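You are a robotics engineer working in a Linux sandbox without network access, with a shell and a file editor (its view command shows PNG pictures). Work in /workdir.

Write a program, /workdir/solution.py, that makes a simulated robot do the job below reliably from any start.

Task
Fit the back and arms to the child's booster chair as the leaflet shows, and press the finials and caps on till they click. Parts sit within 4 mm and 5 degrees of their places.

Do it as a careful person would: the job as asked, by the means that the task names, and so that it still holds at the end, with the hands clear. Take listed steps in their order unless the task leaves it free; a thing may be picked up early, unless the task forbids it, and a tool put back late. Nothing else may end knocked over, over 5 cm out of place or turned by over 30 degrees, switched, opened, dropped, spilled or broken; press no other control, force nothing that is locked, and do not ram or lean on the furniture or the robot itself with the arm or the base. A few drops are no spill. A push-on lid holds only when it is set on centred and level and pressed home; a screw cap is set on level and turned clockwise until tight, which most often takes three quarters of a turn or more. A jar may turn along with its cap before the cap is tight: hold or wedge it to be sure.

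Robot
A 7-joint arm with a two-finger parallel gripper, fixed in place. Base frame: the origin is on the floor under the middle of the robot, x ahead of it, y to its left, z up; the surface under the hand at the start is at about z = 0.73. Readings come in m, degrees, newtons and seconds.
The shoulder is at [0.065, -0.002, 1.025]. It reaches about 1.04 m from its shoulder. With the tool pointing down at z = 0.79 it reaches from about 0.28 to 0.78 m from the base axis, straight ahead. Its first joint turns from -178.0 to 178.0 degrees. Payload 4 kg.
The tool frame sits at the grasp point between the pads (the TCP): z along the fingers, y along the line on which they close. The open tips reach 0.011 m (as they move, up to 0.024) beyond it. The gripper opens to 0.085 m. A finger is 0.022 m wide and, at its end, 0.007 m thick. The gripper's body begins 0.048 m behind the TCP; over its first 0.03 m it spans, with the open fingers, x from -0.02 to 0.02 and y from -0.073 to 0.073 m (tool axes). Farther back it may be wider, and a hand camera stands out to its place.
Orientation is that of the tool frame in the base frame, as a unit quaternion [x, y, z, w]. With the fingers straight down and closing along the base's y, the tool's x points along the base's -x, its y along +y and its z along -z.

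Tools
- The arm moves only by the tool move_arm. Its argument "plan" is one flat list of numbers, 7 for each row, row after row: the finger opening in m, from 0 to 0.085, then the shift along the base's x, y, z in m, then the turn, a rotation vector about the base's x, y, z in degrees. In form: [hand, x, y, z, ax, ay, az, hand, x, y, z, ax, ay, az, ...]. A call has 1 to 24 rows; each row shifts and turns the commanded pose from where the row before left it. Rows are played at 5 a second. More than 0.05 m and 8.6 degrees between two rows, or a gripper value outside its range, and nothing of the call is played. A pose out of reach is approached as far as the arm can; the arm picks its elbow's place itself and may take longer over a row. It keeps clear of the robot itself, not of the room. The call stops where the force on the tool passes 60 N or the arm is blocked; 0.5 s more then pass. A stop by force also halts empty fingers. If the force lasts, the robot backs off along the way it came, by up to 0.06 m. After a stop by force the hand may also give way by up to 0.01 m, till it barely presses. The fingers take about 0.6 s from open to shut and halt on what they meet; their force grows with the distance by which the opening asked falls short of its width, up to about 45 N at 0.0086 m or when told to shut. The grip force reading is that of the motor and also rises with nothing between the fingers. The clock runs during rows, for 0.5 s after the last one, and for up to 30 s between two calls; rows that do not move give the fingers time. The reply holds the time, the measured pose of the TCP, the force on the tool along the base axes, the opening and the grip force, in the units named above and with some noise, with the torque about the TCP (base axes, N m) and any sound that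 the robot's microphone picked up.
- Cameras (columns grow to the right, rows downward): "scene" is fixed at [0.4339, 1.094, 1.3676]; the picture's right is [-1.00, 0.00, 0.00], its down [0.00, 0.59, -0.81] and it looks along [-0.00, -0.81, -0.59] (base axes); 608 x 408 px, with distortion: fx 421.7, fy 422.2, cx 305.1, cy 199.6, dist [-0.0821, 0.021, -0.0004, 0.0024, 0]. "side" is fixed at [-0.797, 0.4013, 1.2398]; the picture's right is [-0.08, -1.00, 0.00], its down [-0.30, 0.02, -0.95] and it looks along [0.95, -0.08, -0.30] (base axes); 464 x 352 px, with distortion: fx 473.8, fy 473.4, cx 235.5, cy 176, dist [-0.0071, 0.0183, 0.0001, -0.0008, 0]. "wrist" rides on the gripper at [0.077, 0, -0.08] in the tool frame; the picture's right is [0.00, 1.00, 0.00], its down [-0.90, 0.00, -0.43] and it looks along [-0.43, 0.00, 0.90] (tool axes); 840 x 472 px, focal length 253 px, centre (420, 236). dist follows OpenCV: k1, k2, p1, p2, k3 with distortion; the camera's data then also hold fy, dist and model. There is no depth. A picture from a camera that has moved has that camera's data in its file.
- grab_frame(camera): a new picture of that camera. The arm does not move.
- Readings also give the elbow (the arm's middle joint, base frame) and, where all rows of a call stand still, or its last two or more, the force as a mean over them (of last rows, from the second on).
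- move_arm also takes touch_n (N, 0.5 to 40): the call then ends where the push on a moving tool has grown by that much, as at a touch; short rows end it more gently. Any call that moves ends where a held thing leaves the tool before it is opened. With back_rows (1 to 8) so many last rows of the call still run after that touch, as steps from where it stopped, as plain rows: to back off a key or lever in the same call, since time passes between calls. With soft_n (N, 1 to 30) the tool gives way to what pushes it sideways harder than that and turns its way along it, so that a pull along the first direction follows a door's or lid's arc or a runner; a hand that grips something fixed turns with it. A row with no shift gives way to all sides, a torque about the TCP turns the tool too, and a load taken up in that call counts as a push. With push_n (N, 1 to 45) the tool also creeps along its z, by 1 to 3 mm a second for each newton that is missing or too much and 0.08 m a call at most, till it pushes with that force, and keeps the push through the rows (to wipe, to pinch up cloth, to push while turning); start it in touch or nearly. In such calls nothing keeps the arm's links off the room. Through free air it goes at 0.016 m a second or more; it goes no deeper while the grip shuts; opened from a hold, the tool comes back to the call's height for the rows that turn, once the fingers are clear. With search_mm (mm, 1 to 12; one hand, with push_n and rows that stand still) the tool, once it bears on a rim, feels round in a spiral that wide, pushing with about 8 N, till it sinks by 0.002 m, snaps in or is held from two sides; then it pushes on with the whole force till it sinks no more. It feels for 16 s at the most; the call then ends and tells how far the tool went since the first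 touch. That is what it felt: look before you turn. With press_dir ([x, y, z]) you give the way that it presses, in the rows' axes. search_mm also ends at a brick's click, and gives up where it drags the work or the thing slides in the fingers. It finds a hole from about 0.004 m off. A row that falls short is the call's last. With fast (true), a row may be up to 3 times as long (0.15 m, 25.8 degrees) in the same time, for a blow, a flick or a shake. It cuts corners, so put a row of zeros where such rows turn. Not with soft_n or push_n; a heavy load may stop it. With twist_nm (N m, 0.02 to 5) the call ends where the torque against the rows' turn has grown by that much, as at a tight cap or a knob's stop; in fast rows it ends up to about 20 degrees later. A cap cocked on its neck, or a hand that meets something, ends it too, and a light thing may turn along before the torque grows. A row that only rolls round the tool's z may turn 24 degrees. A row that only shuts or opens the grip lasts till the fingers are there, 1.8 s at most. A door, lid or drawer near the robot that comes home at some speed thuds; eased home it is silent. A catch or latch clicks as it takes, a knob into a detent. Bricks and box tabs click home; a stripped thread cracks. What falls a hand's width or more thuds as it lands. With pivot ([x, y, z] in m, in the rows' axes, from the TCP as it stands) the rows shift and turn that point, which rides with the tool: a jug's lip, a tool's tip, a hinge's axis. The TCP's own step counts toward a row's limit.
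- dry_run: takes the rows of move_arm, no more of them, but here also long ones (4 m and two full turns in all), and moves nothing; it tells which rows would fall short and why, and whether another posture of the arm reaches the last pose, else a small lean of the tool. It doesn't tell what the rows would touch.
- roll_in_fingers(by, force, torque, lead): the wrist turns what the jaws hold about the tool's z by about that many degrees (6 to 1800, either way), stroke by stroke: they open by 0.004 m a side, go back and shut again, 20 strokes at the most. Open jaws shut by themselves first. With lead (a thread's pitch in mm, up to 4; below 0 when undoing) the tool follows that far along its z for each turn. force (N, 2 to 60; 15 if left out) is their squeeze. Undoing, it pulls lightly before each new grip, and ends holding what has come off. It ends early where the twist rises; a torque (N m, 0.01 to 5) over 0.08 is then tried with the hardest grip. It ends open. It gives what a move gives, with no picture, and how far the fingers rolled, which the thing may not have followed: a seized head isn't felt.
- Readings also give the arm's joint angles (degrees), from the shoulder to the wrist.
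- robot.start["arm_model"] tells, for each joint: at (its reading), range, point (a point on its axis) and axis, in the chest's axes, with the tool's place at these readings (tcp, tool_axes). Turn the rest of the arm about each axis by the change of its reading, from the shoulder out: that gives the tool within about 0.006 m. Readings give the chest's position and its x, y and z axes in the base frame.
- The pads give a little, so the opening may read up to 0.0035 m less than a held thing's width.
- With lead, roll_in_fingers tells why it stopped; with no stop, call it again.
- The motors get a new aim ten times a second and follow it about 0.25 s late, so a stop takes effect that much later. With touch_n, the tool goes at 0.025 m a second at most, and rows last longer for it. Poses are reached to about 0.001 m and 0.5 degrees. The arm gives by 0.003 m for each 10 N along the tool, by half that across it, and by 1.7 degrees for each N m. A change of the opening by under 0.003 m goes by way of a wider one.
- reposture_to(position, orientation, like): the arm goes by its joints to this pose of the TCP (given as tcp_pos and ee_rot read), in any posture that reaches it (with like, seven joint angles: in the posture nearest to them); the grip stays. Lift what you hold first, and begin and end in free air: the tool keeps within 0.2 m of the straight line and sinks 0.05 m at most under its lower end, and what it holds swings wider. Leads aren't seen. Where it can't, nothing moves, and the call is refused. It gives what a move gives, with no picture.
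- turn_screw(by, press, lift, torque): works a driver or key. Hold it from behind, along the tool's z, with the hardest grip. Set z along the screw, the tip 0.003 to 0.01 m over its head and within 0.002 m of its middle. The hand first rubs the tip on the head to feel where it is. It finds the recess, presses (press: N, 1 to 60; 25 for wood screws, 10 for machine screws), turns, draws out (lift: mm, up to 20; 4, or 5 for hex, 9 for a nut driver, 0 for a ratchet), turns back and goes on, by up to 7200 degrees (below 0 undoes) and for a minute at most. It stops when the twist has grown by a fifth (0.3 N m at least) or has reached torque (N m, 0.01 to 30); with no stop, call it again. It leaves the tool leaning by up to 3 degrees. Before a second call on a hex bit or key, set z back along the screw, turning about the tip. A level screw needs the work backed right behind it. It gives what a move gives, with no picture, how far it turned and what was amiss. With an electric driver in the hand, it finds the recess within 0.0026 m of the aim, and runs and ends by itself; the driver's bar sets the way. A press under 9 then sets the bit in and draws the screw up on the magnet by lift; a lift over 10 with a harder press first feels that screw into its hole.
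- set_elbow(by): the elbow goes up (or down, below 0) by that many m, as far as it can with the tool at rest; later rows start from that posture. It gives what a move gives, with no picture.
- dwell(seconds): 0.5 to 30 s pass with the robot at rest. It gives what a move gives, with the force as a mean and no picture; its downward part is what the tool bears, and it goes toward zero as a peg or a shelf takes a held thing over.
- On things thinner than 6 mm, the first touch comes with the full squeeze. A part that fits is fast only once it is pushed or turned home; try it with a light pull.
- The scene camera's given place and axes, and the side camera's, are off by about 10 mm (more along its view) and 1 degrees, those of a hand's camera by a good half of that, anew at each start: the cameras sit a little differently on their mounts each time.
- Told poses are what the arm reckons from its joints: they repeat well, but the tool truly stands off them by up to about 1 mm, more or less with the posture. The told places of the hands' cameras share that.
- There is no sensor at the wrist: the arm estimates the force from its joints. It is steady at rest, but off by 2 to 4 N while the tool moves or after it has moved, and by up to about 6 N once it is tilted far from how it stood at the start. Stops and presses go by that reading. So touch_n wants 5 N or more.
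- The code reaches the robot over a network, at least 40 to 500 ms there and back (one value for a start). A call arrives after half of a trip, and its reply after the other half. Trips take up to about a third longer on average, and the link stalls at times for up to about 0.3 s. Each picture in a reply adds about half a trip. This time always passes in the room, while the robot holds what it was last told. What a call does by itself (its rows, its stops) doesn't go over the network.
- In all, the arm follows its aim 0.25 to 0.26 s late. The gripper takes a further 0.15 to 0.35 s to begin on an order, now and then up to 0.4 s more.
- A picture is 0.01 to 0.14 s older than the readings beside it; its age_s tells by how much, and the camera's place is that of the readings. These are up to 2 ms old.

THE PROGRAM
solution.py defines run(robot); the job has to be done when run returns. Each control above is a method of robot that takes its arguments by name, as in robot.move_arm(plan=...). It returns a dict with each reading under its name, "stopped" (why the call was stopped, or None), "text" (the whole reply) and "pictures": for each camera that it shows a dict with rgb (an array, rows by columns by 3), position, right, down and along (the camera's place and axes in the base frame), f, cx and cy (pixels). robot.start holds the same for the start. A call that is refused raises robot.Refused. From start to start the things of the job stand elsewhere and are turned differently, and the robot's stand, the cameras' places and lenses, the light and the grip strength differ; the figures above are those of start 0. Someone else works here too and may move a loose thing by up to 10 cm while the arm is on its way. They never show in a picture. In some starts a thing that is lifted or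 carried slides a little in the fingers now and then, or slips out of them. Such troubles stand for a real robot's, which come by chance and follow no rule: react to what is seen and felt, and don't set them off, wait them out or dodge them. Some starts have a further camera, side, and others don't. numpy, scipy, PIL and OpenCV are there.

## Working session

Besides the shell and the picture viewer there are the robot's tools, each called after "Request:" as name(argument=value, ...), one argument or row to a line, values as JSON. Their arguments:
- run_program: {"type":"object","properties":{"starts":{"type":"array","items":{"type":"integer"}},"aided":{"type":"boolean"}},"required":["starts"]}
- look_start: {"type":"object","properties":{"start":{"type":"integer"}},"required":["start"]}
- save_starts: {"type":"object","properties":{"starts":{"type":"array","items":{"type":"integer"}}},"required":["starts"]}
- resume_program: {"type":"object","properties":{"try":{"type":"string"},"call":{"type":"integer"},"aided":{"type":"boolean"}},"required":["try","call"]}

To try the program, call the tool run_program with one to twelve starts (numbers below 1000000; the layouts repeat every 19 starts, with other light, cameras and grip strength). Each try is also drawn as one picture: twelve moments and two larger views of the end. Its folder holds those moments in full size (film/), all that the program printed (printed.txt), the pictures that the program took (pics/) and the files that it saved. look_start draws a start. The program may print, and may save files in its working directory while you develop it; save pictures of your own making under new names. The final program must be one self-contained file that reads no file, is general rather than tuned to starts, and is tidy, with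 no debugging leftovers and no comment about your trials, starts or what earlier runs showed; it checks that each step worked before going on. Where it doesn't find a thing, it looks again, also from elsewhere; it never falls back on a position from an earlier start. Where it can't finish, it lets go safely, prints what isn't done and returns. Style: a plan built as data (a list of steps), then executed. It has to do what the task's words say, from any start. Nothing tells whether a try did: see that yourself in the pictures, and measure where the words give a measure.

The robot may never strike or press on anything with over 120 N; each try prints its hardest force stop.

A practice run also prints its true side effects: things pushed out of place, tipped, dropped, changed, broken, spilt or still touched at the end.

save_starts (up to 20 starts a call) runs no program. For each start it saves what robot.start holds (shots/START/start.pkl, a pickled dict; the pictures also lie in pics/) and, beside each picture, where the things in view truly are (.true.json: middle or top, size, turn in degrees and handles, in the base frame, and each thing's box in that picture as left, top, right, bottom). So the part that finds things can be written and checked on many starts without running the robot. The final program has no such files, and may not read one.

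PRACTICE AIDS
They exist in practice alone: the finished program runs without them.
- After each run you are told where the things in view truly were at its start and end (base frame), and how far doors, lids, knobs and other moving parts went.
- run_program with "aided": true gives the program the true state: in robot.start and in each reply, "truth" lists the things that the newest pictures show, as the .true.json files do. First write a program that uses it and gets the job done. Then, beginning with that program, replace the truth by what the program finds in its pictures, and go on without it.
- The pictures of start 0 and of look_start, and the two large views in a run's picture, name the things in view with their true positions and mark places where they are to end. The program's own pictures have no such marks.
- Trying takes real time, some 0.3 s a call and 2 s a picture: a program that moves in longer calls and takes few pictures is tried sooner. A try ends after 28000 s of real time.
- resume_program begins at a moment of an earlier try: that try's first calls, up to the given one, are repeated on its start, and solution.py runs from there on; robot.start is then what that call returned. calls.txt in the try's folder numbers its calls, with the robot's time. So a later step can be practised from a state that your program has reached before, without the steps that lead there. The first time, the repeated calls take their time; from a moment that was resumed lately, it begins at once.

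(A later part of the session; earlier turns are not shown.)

```bash
cd /workdir; cat src/g_plan.py
```

```text
# --------------------------------------------------------------------------- choosing grasps and ways

TIP_GAP = 0.0015
TIPPED, SWEEP = 51, 0.1
DETOURS = np.array([(reach * np.sin(a), reach * np.cos(a), rise) for rise in (0, 0.025, 0.06, 0.1, 0.15, 0.2, 0.26)
                    for reach, count in ((0, 1), (0.05, 8), (0.12, 8), (0.22, 8))
                    for a in np.arange(count) * np.pi / 4])[1:]


# A way to move a thing: where it lands, the tool in its axes before and after the fingers shut, and what it lands in.
Choice = namedtuple("Choice", "cost thing target grasp hold grip host", defaults=[None] * 6)
NO_WAY = Choice(np.inf)


def cheapest(choices):
    return min(choices, key=lambda choice: choice.cost, default=NO_WAY)


def sight_lines(tools, point):
    """The directions from the hand's camera to the point at these tool poses, in the tool's axes."""
    return unit(np.einsum("...ij,...i->...j", tools.R, point - tools.p) - CAMERA)


def sweep(tools):
    """The level shift toward the lower finger by which a rolled hand tips a bar over."""
    across = tools.R[..., 1]
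    return SWEEP * unit(across * [1, 1, 0] * -across[..., 2:])


class Planner:
    """Weighs ways to handle things; with unrest it varies its grasps, so as not to repeat one that has failed."""

    def __init__(self, world, kin):
        self.world, self.kin, self.unrest, self.chance = world, kin, 0.0, np.random.default_rng(0)

    def strain(self, poses, rise):
        """How awkward these tool poses are for the arm, also when raised; infinite if out of reach."""
        slack = np.minimum(self.kin.slack(poses), self.kin.slack(poses.raised(rise)))
        strain = 3 * (1 - np.minimum(slack, 1)) ** 2 + (self.kin.joints(poses)[6] / 130) ** 2 + 9 * (1 + poses.R[..., 2, 2])
        return np.where(slack > 0, strain, np.inf)

    def cost(self, poses, opening, rise, ignoring=(), wanted=True):
        """The strain, and how tight it is for the open hand on its way down to these poses."""
        cost, body = np.where(wanted, self.strain(poses, rise), np.inf), hand_balls(opening)
        body, fine = body[body[:, 2] < fingertip(opening) - 0.01], np.isfinite(cost)
        if fine.any():
            stops = (poses[fine].raised(dz) for dz in (0, 0.02, 0.04, 0.065))
            gaps = np.min([self.world.clearance(stop.carry(body), ignoring) for stop in stops], axis=0)
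            cost[fine] += np.where(gaps > 0.002, (np.maximum(0.01 - gaps, 0) / 0.003) ** 2, np.inf)
        return cost + self.unrest * (self.chance.random(cost.shape) - 0.5)

    def over_floor(self, poses, grip):
        """These tool poses, lifted till the fingertips clear what is under them."""
        half = grip.opening / 2 + 0.005
        tips = [[x, y, fingertip(grip.width), 0] for x in (-0.011, 0.011) for y in (-half, half)]
        tips = poses.carry(np.array(tips))[..., :3]
        lift = np.maximum((self.world.floor(tips) + TIP_GAP - tips[..., 2]).max(-1), 0)
        return poses.shifted(lift[..., None] * (UP - poses.R[..., 2, 1:2] * poses.R[..., 1]))

    def picks(self, thing, rough=False):
        """The ways to take the thing as it lies: for each grip, their costs and the tool in the thing's axes."""
        if isinstance(thing.host, Arm):
            grip, holds = thing.host.held_by, gather([thing.place.inverse()])
            return [(grip, np.zeros(1), holds, holds)] if rough or not grip.rough else []
        grips = [grip for grip in thing.kind.grips if rough or not grip.rough]
        picks = [pick for grip in grips for pick in self.picks_by(grip, thing)]
        if rough and not picks:
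            return [pick for grip in grips for pick in self.picks_by(grip.narrowed(), thing)]
        return picks

    def picks_by(self, grip, thing):
        aimed = thing.pose * thing.kind.spins[None] * grip.grasps[:, None]
        poses, slope = self.over_floor(aimed, grip), abs(aimed.R[..., 2, :])
        corner = [0.011, 0 if thing.kind.round else -grip.width / 2, fingertip(grip.width) - grip.depth]
        bite = slope @ corner - (poses.p - aimed.p)[..., 2]
        costs = self.cost(poses, grip.opening, 0.05, wanted=(bite > 0.002) & (slope[..., 1] < 0.51))
        costs += grip.costs[:, None] + 40 * slope[..., 1] ** 2
        ways = np.nonzero(costs.min(1) < np.inf)[0]
        if len(ways):
            best = ways, costs[ways].argmin(1)
            holds = (thing.kind.spins[best[1]] * grip.holds[ways]).shifted((poses.p - aimed.p)[best] @ thing.pose.R)
            yield grip, costs[best], thing.pose.inverse() * poses[best], holds

    def choose(self, thing, picks, target, rise):
        """The best of the picks for setting the thing down at the target, with its foot in the camera's sight."""
        choices, spins = [], thing.kind.spins
        foot = target(np.vstack([thing.kind.balls[:4, :3] + 0.029 * UP, 0.009 * heading(np.arange(0, 360, 45))]))
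        hiders = self.world.hiders(thing, self.world.seat) + [0, 0, 0, 0.002]
        for grip, costs, grasps, holds in picks:
            poses = target * spins[None] * holds[:, None]
            lifted = self.over_floor(poses, grip)
            level = (abs(poses.R[..., 2, 1]) < 0.27) & (norm(lifted.p - poses.p) < 0.006)
            costs = costs[:, None] + self.cost(lifted, grip.opening, rise, [thing], level) + 40 * poses.R[..., 2, 1] ** 2
            if target.lean < 45:
                _, down, along = np.moveaxis(sight_lines(poses, target.p) @ CAMERA_AXES, -1, 0)
                costs += 20 * (down < -0.75 * along)
            for at in zip(*np.nonzero(costs < costs.min() + 8)):
                costs[at] += 8 * behind(hiders, poses[at](CAMERA), foot).mean()
            way, spin = np.unravel_index(costs.argmin(), costs.shape)
            choices.append(Choice(costs.min(), thing, target * spins[spin], grasps[way], holds[way], grip))
        return cheapest(choices)

    def direct(self, thing, target):
        """The best way to bring the thing straight to its place on the chair."""
        return self.choose(thing, self.picks(thing), target, thing.kind.stages[0])

    def pressing(self, thing):
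        """The best pose of the shut fingers on top of the thing."""
        top = at_height(thing.middle, thing.pose(thing.kind.solids[0].top)[2])
        yaw, pitch = (v.ravel() for v in np.meshgrid(np.arange(-150, 151, 30), (0, 10, 20)))
        R = hand(self.kin.outward(top) + yaw, pitch)
        tools = Pose(top - fingertip(0.0) * R[..., 2], R)
        return tools[self.cost(tools, 0.0, 0.03, [thing]).argmin()]

    def free_spots(self, thing, rest):
        """Poses with room round them at which the thing may lie, the handiest first."""
        yaws = range(0, 360, 30) if rest.period else (0,)
        side, radius, yaw = (v.ravel() for v in np.meshgrid(np.arange(-60, 61, 3), np.arange(0.38, 0.69, 0.025), yaws))
        side = side + self.kin.outward(self.world.seat.pose.p)
        middle = rest.pose(thing.kind.middle) * [1, 1, 0]
        spots = Pose.flat(at_height(self.kin.shoulder, TABLE) + radius[:, None] * heading(side), side + yaw)
        poses = spots * rest.pose.shifted(-middle)
        room = self.world.room(poses.carry(thing.kind.balls), [thing])
        costs = apart(spots.p, thing.middle) / 0.1 + (0.04 - room) / 0.005 + abs(radius - 0.55) / 0.1
        order = [i for i in np.argsort(costs) if room[i] > 0.012]
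        while order:
            yield poses[order[0]]
            order = [i for i in order if apart(spots.p[i], spots.p[order[0]]) > 0.05 or yaw[i] != yaw[order[0]]]

    def parking(self, thing, picks, target):
        """The best way to set the thing down in the rack or on the table so that it can go on from there to the target."""
        if not picks:
            return NO_WAY
        choices, before, rack, balls = [], (thing.pose, thing.host), self.world.rack, thing.kind.balls
        holes = [pose for host, pose in self.world.free_holes(thing.kind, exact=True)
                 if host is rack and self.world.gaps(pose.carry(balls), np.ones(len(balls)), [thing, rack]) > 0.005]
        for host, spots in [(rack, holes)] + [(None, self.free_spots(thing, rest)) for rest in thing.kind.rests[:2]]:
            tried = 0
            for spot in islice(spots, 300):
                choice = self.choose(thing, picks, spot, thing.kind.stages[0] if host else 0.03)
                if choice.cost < np.inf:
                    thing.put(spot, host)
                    onward = self.direct(thing, target).cost
                    thing.put(*before)
                    choices.append(choice._replace(cost=choice.cost + min(onward, 40) + tried / 4, host=host))
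                    tried += 1
                    if tried > min(4 * cheapest(choices).cost - 8, 30):
                        break
        return cheapest(choices)

    def tipping(self, thing):
        """The best way to hold a bar that lies rolled over on one edge, with room to tip it onto the next side."""
        picks, choices = self.picks(thing, rough=True) if thing.roll else [], []
        edge = Rest(None, 360, rolled(thing.kind.solids[0], thing.roll - np.sign(thing.roll) * TIPPED)) if picks else None
        for spot in islice(self.free_spots(thing, edge), 300) if picks else ():
            for grip, costs, grasps, holds in picks:
                tools, narrow = spot * holds, grip.narrowed()
                shifts = np.outer([0, 0.5, 1], sweep(tools[0]))
                room = self.world.room(np.vstack([spot.shifted(shift).carry(thing.kind.balls) for shift in shifts]), [thing])
                wanted = (room > 0.012) & (norm(self.over_floor(tools, narrow).p - tools.p) < 0.002)
                costs = costs + np.max([self.cost(tools.shifted(shift), narrow.opening, 0.03, [thing], wanted)
                                        for shift in shifts], axis=0) + (0.04 - room) / 0.005
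                choices.append(Choice(costs.min(), thing, spot, grasps[costs.argmin()], holds[costs.argmin()], grip))
        return cheapest(choices)

    def access(self, thing):
        """The cost of taking the part if no other loose part were there."""
        with self.world.imagining(less=[t for t in self.world.spare() if t is not thing]):
            return min((costs.min() for _, costs, *_ in self.picks(thing, rough=True)), default=np.inf)

    def blocker(self, thing):
        """A loose part that keeps the hand from the thing; None if moving parts would not help."""
        others = [t for t in self.world.spare() if t is not thing]
        others.sort(key=lambda t: t.distance(thing.balls[:, :3]).min())
        for count in range(min(len(others), 8) + 1):
            with self.world.imagining(less=others[:count]):
                if self.picks(thing, rough=True):
                    return others[count - 1] if count else None
        return None

    def viewpoints(self, point):
        """Tool poses from which the camera sees the point from all sides, each as near as there is room for."""
        body, hidden = hand_balls(0.0), self.world.hiders() * [1, 1, 1, 0.9]
        hidden = hidden[norm(hidden[:, :3] - point) > hidden[:, 3] + 0.005]
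        body_off_camera = body[norm(body[:, :3] - CAMERA) > body[:, 3] + 0.02] + [0, 0, 0, 0.008]
        grid = np.meshgrid((0.17, 0.23, 0.3), (42, 55, 68), range(-120, 121, 30), (0, 20, 40))
        far, steep, yaw, pitch = (v.ravel() for v in grid)
        level, height = far * np.cos(np.radians(steep)), far * np.sin(np.radians(steep))
        out, poses = self.kin.outward(point), []
        for side in out + np.array([180, 120, 60, 0, -60, -120]):
            eyes = point + np.outer(level, heading(side)) + np.outer(height, UP)
            tools = Pose(eyes, hand(out + yaw, pitch)) * Pose(-CAMERA)
            rays = sight_lines(tools, point)
            right, down, along = (rays @ CAMERA_AXES).T
            costs = self.strain(tools, 0.0) + far / 0.02 + steep / 6 + (1 - along) * 6
            wanted = (abs(right) < 1.2 * along) & (abs(down) < 0.7 * along) & np.isfinite(costs)
            wanted &= ~behind(body_off_camera, CAMERA, CAMERA + rays) & ~behind(hidden, point, eyes)
            wanted[wanted] = self.world.clearance(tools[wanted].carry(body)) > 0.025
            if wanted.any():
                poses.append(tools[np.where(wanted, costs, np.inf).argmin()])
        return poses

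    def free_way(self, thing, shifts, fixed):
        """How many of these shifts a thing has room for; the seat needn't mind loose parts, apart from the fixed ones."""
        world, balls = self.world, thing.balls
        movable = [t for t in world.spare() if thing is world.seat and t.host is None and t not in fixed]
        if thing is world.seat:
            balls = np.pad(thing.pose(PLANK.rim) * [1, 1, 0] + (TABLE + 0.008) * UP, ((0, 0), (0, 1)))
        balls, ground = balls + np.pad(shifts, ((0, 0), (0, 1)))[:, None], world.ground
        inland = np.minimum(ground.chart.read(ground.edge, balls) + 0.016, ground.chart.read(ground.clutter, balls))
        room = world.gaps(balls, inland, [thing, *world.guests(thing), *movable])
        return np.cumprod(room >= min(room[0] - 0.002, 0.035 if thing.kind is ARMREST else 0.006)).sum()

    def shoves(self, thing, length, wanted=lambda way: True, fixed=()):
        """The ways to push or drag a thing that lies flat on the table by this length, or as far as there is room."""
        world, frame = self.world, thing.level
        if thing.host or abs(frame.local(thing.balls[:, :3])[:, 2]).max() > 0.03:
            return
        for hook in thing.kind.hooks:
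            start = self.cost(frame * hook.tools, hook.opening, 0.05, [thing]) + hook.risk
            if start.min() == np.inf or (hook.handle and not world.standing_at(frame * hook.handle)):
                continue
            tools, start, ways = frame * hook.tools[start < np.inf], start[start < np.inf], heading(frame.yaw + hook.ways)
            for way in filter(wanted, ways):
                shifts = np.outer(np.arange(0, length + 0.005, 0.005), way)
                shifts = shifts[:self.free_way(thing, shifts, fixed)]
                poses = Pose.flat(shifts, 0 * shifts[:, 0])[:, None] * tools[None]
                costs = np.maximum.accumulate(self.cost(poses, hook.opening, 0.05, [thing, *world.guests(thing)]))
                costs = np.maximum(costs, start) + (0 if hook.handle else 50 * (1 - way @ ways[0]))
                step, tool = np.unravel_index((costs - np.arange(len(shifts))[:, None]).argmin(), costs.shape)
                if step > 1:
                    grasp = thing.pose.inverse() * tools[tool]
                    yield Choice(costs[step, tool], thing, thing.pose.shifted(shifts[step]), grasp, grip=hook)

    def drawing(self, thing, length):
        """The best way to bring the thing this much nearer to the robot, or as much as there is room for."""
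        inward = unit((self.kin.shoulder - thing.pose.p) * [1, 1, 0])
        return cheapest(choice._replace(cost=choice.cost + abs(length - (choice.target.p - thing.pose.p) @ inward) / 0.005)
                        for choice in self.shoves(thing, 1.05 * length, lambda way: way @ inward > 0.6))

    def freeing(self, thing):
        """The best way to shift the part, or the seat beside it, so that the hand can get at the part."""
        world, choices = self.world, []
        away = thing.middle - world.seat.pose.p
        for choice in [*self.shoves(thing, 0.07), *self.shoves(world.seat, 0.08, lambda way: way @ away < 0.05, [thing])]:
            before = choice.thing.pose
            choice.thing.put(choice.target)
            choices.append(choice._replace(cost=choice.cost + self.access(thing) + self.too_far() / 0.01))
            choice.thing.put(before)
        return cheapest(choices)

    def trail(self, target):
        """The seat halfway to this pose and at it."""
        return [Thing(SEAT, Pose(p, target.R)) for p in np.linspace(self.world.seat.pose.p, target.p, 3)[1:]]

    def in_way(self, target):
        """A loose part that the seat would run into on its way to this pose, or None."""
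        seats = [self.world.seat, *self.trail(target)]
        for thing in self.world.spare():
            now, *later = ((seat.distance(thing.balls[:, :3]) - thing.balls[:, 3]).min() for seat in seats)
            if thing.host is None and min(later) < min(now - 0.002, 0.015):
                return thing
        return None

    def too_far(self):
        """How much nearer the seat has to be for the arm to reach all its places."""
        seat = self.world.seat.pose
        places = [(kind, place) for kind, place in CHAIR if not self.world.standing_at(seat * place)]
        for length in np.arange(0, 0.25, 0.005):
            nearer = seat.shifted(-length * heading(self.kin.outward(seat.p)))
            tools = [(nearer * place * kind.spins[None] * kind.grips[0].holds[:, None], kind.stages[0])
                     for kind, place in places]
            if all(self.kin.slack(poses.raised(rise))[(poses.R[..., 2, 2] < -0.93)].max() > 0.15 for poses, rise in tools):
                return length
        return 0.0


class Route:
    """The quickest clear way for the hand (body, as balls) from start to goal, by up to two detour points.

    Its legs are straight in polar poses; rows are shorter where it is tight."""

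    def __init__(self, world, kin, start, goal, body, ignoring=()):
        self.world, self.kin, self.body, self.ignoring = world, kin, body, ignoring
        self.ends = gather([start, goal])
        self.gaps, self.least = world.clearance(self.ends.carry(body), ignoring), min(0.0, *kin.slack(self.ends)) - 0.01
        first, last = kin.polar(start), kin.polar(goal)
        for self.margin in (0.016, 0.007):
            for stops in self.ways(first, last):
                legs = [self.leg(a, b) for a, b in zip(stops, stops[1:])]
                if all(legs):
                    self.rows = [pose for leg in legs for pose in leg + leg[-1:]][:-1]
                    return
        raise NoWay("there is no clear way")

    def ways(self, first, last):
        """The stops of ways that look clear at a few places, the quickest first."""
        yield [first, last]
        a, b = self.detours(first), self.detours(last)
        out, home = (self.length(end, vias) + 1.5 * (np.arange(len(vias)) > 0) for end, vias in ((first, a), (last, b)))
        lengths = (out[:, None] + self.length(a[:, None], b[None]) + home).ravel()
        order = np.argsort(lengths)
        order = order[self.kin.slack(self.kin.pose((a[:, None] + b[None]).reshape(-1, 6)[order] / 2)) > self.least]
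        for batch in range(0, min(len(order), 6000), 150):
            pairs = np.column_stack(np.unravel_index(order[batch:batch + 150], (len(a), len(b))))
            for i, j in pairs[self.looks_clear(a[pairs[:, 0]], b[pairs[:, 1]])]:
                yield [first, *(vias[k] for vias, k in ((a, i), (b, j)) if k > 0), last]

    def detours(self, end):
        """One end of the way and the points round it; the hand may come upright there, and leans out where it must."""
        kin, vias = self.kin, end + np.pad(DETOURS * [np.degrees(1 / end[1]), 1, 1], ((0, 0), (0, 3)))
        if norm(end[4:]) > 24:
            vias = np.vstack([vias, vias * [1, 1, 1, 1, 0, 0]])
        for _ in range(4):
            vias[norm(kin.wrist(kin.pose(vias))) > kin.upper + kin.fore - 0.015, 4:] += 7 * heading(end[3])[:2]
        return np.vstack([end, vias[self.looks_clear(np.tile(end, (len(vias), 1)), vias)]])

    def looks_clear(self, a, b):
        left = np.arange(len(a))
        for share in (0.5, 0.2, 0.8, 1.0, 0.35, 0.65, 0.1, 0.9):
            if len(left):
                left = left[self.room(a[left] + share * (b[left] - a[left])) >= 0]
        return left

    def room(self, polars):
        """The clearance at these poses; below zero where it is less than is wanted there."""
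        poses = self.kin.pose(polars)
        wanted = np.minimum(self.margin, (self.gaps - 0.002 + 0.15 * norm(poses.p[:, None] - self.ends.p)).min(1))
        clear = self.world.clearance(poses.carry(self.body), self.ignoring)
        return np.where((clear >= wanted) & (self.kin.slack(poses) > self.least), np.maximum(clear, 0), -1)

    @staticmethod
    def length(a, b):
        """How many rows a leg takes at full speed."""
        d, radius = b - a, (a[..., 1] + b[..., 1]) / 2
        shift = np.hypot(np.radians(d[..., 0]) * radius, norm(d[..., 1:3]))
        return np.maximum(shift / 0.046, np.hypot(d[..., 0] + d[..., 3], norm(d[..., 4:])) / 8.0)

    def leg(self, a, b):
        rows = self.length(a, b)
        shares = np.linspace(0, 1, int(5 * rows) + 2)
        clear = self.room(a + np.outer(shares, b - a))
        if clear.min() < 0:
            return None
        pace = np.cumsum(np.r_[0, np.maximum(1, 0.025 / np.maximum(clear[1:], 0.006))]) * shares[1] * rows
        shares = np.interp(np.linspace(0, pace[-1], int(pace[-1]) + 2)[1:], pace, shares)
        return list(self.kin.pose(a + np.outer(shares, b - a)))
```

```bash
cd /workdir; sed -n 1,290p src/h_job.py
```

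```text
# --------------------------------------------------------------------------- the work

# Where the pads meet a part, and how far it may be off along and about the tool's axes there.
PADS = np.array([0, 0, 0.017])
PEG_PLAY = np.array([0.001, 0.001, 0.0004, 1.2, 2.5, 1.0])
BAR_PLAY = np.array([0.0006, 0.0007, 0.0004, 0.5, 1.5, 0.7])
KNOB_PLAY = np.array([0.0007, 0.001, 0.001, 0, 0, 0])
FOOT_PLAY = np.array([0, 0, 0, 0, 2.0, 0])
SWINGS = (2.5, 5, 8, 11, 14, 17, *range(21, 61, 4))

# How high a peg is over its place when its foot bears on the rim of the hole.
ON_RIM = 0.0185

# Places to look from, as polar poses with the bearing counted from the seat's.
OVERVIEW = [(-20, 0.41, 1.08, 0, 15, 0), (-17, 0.55, 1.08, 0, 30, 0),
            (20, 0.55, 1.08, 0, 30, 0), (22, 0.41, 1.08, 0, 15, 0)]
LOOKOUTS = [OVERVIEW + [(0, 0.6, 1.05, -70, 0, 0)],
            [(side, 0.45, 1.03, 0, 0, 0) for side in (50, 25, 0, -20, -38)],
            [(side, 0.7, 1.06, 0, 25, 0) for side in (-22, -8, 8, 24, 40)]]

# Where to try next after a miss: offsets toward the camera and across (m).
PECKS = np.array([(0, 0), (0, 0), (1.5, 0), (-1.5, 0), (0, 1.5), (0, -1.5), (3, 0), (-3, 0),
                  (2, 2), (-2, -2), (2, -2), (-2, 2)]) * MM


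class Fitter:
    def __init__(self, robot):
        self.robot, self.arm, self.world = robot, Arm(robot), World()
        self.kin, self.planner = self.arm.kin, Planner(self.world, self.arm.kin)
        self.hold = self.origin = self.width = None

    @property
    def held(self):
        return next(iter(self.world.guests(self.arm)), None)

    def body(self):
        """The hand and what it holds, as balls in the tool's axes."""
        held = self.held
        return np.vstack([hand_balls(self.arm.gap)] + ([held.place.carry(held.kind.balls)] if held else []))

    def look(self, at_held=False):
        """A picture from the hand; the next move starts from where the hand truly is."""
        arm = self.arm
        arm.aim = arm.pose
        return View(arm.picture(), self.world.mount, arm.pose.carry(hand_balls(arm.gap) if at_held else self.body()))

    def travel(self, goal, opening=None):
        arm, held = self.arm, self.held
        arm.right_wrist()
        opening = arm.opening if opening is None else opening
        body = self.body() if held else np.vstack([self.body(), hand_balls(opening)])
        rows = Route(self.world, self.kin, arm.aim, goal, body, [held]).rows
        arm.opening = opening
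        arm.follow(rows)

    # ---- finding things

    def spot_seat(self):
        """Roughly where the seat is; for as long as no camera shows it, the hand turns to other sides."""
        arm, shoulder = self.arm, self.kin.shoulder
        for side in (None, 0, 40, -40):
            if side is not None:
                arm.face(side)
            found = []
            for name in self.robot.start["pictures"]:
                view = self.look() if name == "wrist" else View(arm.picture(name))
                chart = Chart([view], shoulder, 0.95, 0.008)
                found += chart.search(*SEAT.rests[0][:2], SEAT_TOP, abs(apart(chart.xy, shoulder) - 0.65) < 0.3, 1)
            if found:
                return max(found, key=lambda f: f[0])[1].p
        raise Trouble("the seat was not found")

    def survey(self):
        """Finds the seat, the table round it and all the parts."""
        arm, world, kin = self.arm, self.world, self.kin
        world.forget()
        seat = self.spot_seat()
        out, radius = kin.outward(seat), min(apart(seat, kin.shoulder) - 0.03, 0.61)
        arm.face(out)
        views = []
        arm.opening = 0.0
        for side, *polar in OVERVIEW + [(0, radius, 1.01, -70, 0, 0)]:
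            arm.move(kin.pose([out + side, *polar]))
            views.append(self.look())
        if not (world.find_seat(Chart(views[1:3], seat, 0.2, 0.005)) and world.calibrate(views)):
            raise Trouble("the seat was not found")
        if not world.find_rack(Chart(views, world.seat.pose.p, 0.52, 0.004)):
            raise Trouble("the rack was not found")
        self.chart_ground(views)
        self.travel(kin.pose([out, radius + 0.03, 0.91, 60, 0, 0]), 0.085)
        views.append(self.look())
        world.calibrate(views)
        world.take_stock(views)
        self.chart_ground(views)
        if world.missing():
            self.search(LOOKOUTS[1:])
        world.tidy = False

    def chart_ground(self, views):
        self.world.ground = Ground(views, self.world.things, self.kin.shoulder)
        self.kin.walls = self.world.ground.walls

    def views_from(self, poses):
        """Pictures from those of the poses that the hand can get to."""
        views = []
        for pose in poses:
            if self.kin.slack(pose) > 0 and self.world.clearance(pose.carry(self.body()), [self.held]) > 0.015:
                with suppress(NoWay):
                    self.travel(pose, 0.0)
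                    views.append(self.look())
        return views

    def look_closely(self, thing):
        """Finds the thing anew in views from all sides, or drops it from the list; gives those views."""
        world, thing.unsure = self.world, False
        views = self.views_from(self.planner.viewpoints(thing.middle))
        world.things.remove(thing)
        found = len(views) > 1 and world.find_fallen(thing.kind, views, thing.middle, 0.14, 0.55)
        if found:
            thing.put(found.pose, found.host)
        (world.things if found else world.mirages).append(thing)
        return views

    def search(self, lookouts=LOOKOUTS):
        """Looks over the table again, from more places for as long as a part is missing."""
        world, views = self.world, []
        for polars in lookouts:
            out = self.kin.outward(world.seat.pose.p)
            views = views[-7:] + self.views_from(self.kin.pose(np.add(polars, [out, 0, 0, 0, 0, 0])))
            if views:
                world.take_stock(views)
            for thing in world.spare():
                if thing.unsure:
                    views += self.look_closely(thing)[::2]
            if not world.missing():
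                return

    def check(self, host, view, least=0.15, ignoring=()):
        """Puts the place of the seat or the rack right, if it is in sight; gives its pose as this view has it."""
        fit = self.world.fit_host(host, [view], SETTLED, ignoring=ignoring)
        if fit.count < 12:
            return host.pose
        if fit.support < least * (1 if host.kind is SEAT else 0.7):
            raise Trouble(f"the {host.kind.name} is not where it was")
        host.put(Pose.flat(at_height(fit.pose.p, host.pose.p[2]), fit.pose.yaw))
        return fit.pose

    # ---- taking and setting down

    def approach(self, thing, grasp, opening):
        """Brings the open hand over the thing, looks where it is now and comes down to the grasp."""
        arm, world = self.arm, self.world
        tool = thing.pose * grasp
        over = max(max(thing.bounds()[1][2], CUSHION_TOP) + 0.012 + fingertip(opening) - tool.p[2], 0.025)
        self.travel(tool.raised(over), opening)
        view = self.look()
        if thing.host:
            self.check(thing.host, view, 0.3)
        fit = world.follow(thing, [view])
        if not thing.host and (fit.support < 0.4 or apart(fit.pose(thing.kind.middle), thing.middle) > 0.02):
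            raise Trouble(f"the {thing.kind.name} is not where it was")
        thing.put(fit.pose, thing.host)
        tool = fit.pose * grasp
        arm.move(tool.raised(over - 0.004), step=0.01)
        if arm.feel(tool, newtons=9.0, step=0.005) and arm.pose.p[2] > tool.p[2] + 0.003:
            raise Trouble(f"the hand met something on its way to the {thing.kind.name}")
        if thing.kind in BARS and world.has_slid(thing, self.look()):
            raise Trouble(f"the {thing.kind.name} has moved along its length")

    def take(self, choice):
        arm, thing = self.arm, choice.thing
        if thing is self.held:
            return
        thing.unsure = True
        self.approach(thing, choice.grasp, choice.grip.opening)
        arm.grip(0.0)
        if abs(arm.gap - choice.grip.width) > 0.0035:
            raise Trouble(f"the {thing.kind.name} is not between the fingers")
        aimed, self.origin = thing.pose * choice.grasp, Choice(0, thing, thing.pose, host=thing.host)
        off = np.r_[arm.pose.local(aimed.p), turn_between(arm.pose.R, aimed.R) @ arm.pose.R] * [1, 0, 1, 0, 1, 0]
        thing.put(arm.pose.nudged(off) * choice.hold.inverse(), arm)
        self.hold, self.width, arm.held_by = thing.place, arm.gap, choice.grip
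        thing.unsure, self.world.mirages = False, []
        arm.move(arm.aim.raised(0.04), step=0.014)
        if abs(arm.gap - choice.grip.width) > 0.0035:
            arm.feel(arm.aim.raised(-0.04))
            arm.grip(choice.grip.opening)
            raise Trouble(f"the {thing.kind.name} slid in the fingers")

    def let_go(self, pose, host):
        """Opens the fingers and lifts the hand clear of the part, which is then at this pose."""
        arm, held = self.arm, self.held
        held.put(pose, host)
        arm.grip(arm.gap + 0.018)
        arm.rise(max(held.bounds()[1][2] + 0.008 + fingertip(arm.opening) - arm.aim.p[2], 0.03))

    def set_down(self, choice):
        """Sets the held part down on the table, or into a place on its host."""
        thing, host = self.held, choice.host
        tool = choice.target * thing.place.inverse()
        self.travel(tool.raised(thing.kind.stages[0] if host else 0.03))
        if host:
            place, clicks = host.pose.inverse() * choice.target, self.arm.clicks
            self.lower(host, place)
            self.press(host, place, clicks)
        else:
            self.arm.feel(tool.raised(-0.003))
            self.let_go(choice.target, None)

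    def shove(self, choice):
        """Moves a thing over the table, with two fingers hooked behind it or by a handle."""
        arm, thing, hook = self.arm, choice.thing, choice.grip
        shift = choice.target.p - thing.pose.p
        self.approach(thing, choice.grasp, hook.opening)
        start, slack = arm.aim, (0.002 if hook.handle else 0.008) * unit(shift)
        hooked = start.shifted(slack).raised(-hook.sink)
        if hook.handle:
            arm.grip(0.0)
        arm.feel(hooked, hooked.shifted(shift), newtons=35.0, step=0.005)
        thing.put(thing.pose.shifted((arm.pose.p - hooked.p) * [1, 1, 0]))
        arm.feel(Pose(at_height(arm.aim.p - slack, start.p[2] + 0.006 * (not hook.handle)), start.R), newtons=30.0)
        arm.grip(hook.opening)
        arm.rise(0.045)
        self.search()

    def rearrange(self, thing, target, ghosts=()):
        """Moves a part to where it is handier for its way to the target, and clear of the ghosts; False if it can't."""
        picks = self.planner.picks(thing, rough=True)
        with self.world.imagining(ghosts):
            choice = self.planner.parking(thing, picks, target)
        if choice.cost < np.inf:
            self.take(choice)
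            self.set_down(choice)
        elif self.held:
            self.set_down(self.origin)
        elif thing.kind in BARS and (choice := self.planner.drawing(thing, 0.1)).cost < np.inf:
            self.shove(choice)
        else:
            return False
        return True

    def tip(self, thing):
        """Tips a bar that lies rolled over onto its next side, by letting go of it on the move; False if it can't."""
        arm, choice = self.arm, self.planner.tipping(thing)
        if choice.cost == np.inf:
            return False
        self.take(choice)
        tool = choice.target * thing.place.inverse()
        self.travel(tool.raised(0.03))
        arm.feel(tool.raised(-0.002))
        thing.put(choice.target.shifted(sweep(tool) / 3))
        arm.held_by, arm.opening = None, choice.grip.narrowed().opening
        arm.move(arm.aim.shifted(sweep(tool)).raised(0.003), step=0.026)
        arm.rise(0.04)
        self.look_closely(thing)
        return True

    def unblock(self, thing):
        """Moves another part away from one that the hand can't get at; False if it can't."""
        other, keep_clear = self.planner.blocker(thing), Thing(SEAT, Pose(at_height(thing.middle, SEAT_TOP)))
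        return other is not None and self.rearrange(other, self.world.seat.pose * first_place(other.kind), [keep_clear])

    def shift(self, plan):
        """Carries out the shove that plan gives, after clearing the seat's way; False if there is none."""
        for _ in range(8):
            choice = plan()
            if choice.cost == np.inf:
                return False
            thing = self.planner.in_way(choice.target) if choice.thing.kind is SEAT else None
            if thing is None:
                self.shove(choice)
                return True
            ghosts = self.planner.trail(choice.target)
            ghosts += [Thing(kind, choice.target * place) for kind, place in CHAIR if kind not in KNOBS]
            if not self.rearrange(thing, choice.target * first_place(thing.kind), ghosts):
                return False
        return False

    def free(self, thing):
        """Shifts a part that the hand can't get at, or the seat beside it; False if it can't."""
        planner, seat = self.planner, self.world.seat
        if planner.access(thing) < np.inf:
            return False
        behind_seat = apart(thing.middle, self.kin.shoulder) > apart(seat.pose.p, self.kin.shoulder) + 0.1
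        if self.shift(lambda: planner.freeing(thing)):
            return True
        return behind_seat and self.shift(lambda: planner.drawing(seat, 0.06))

    def draw_seat(self):
        """Draws the seat nearer if some of its places are out of reach; False if it is left where it is."""
```

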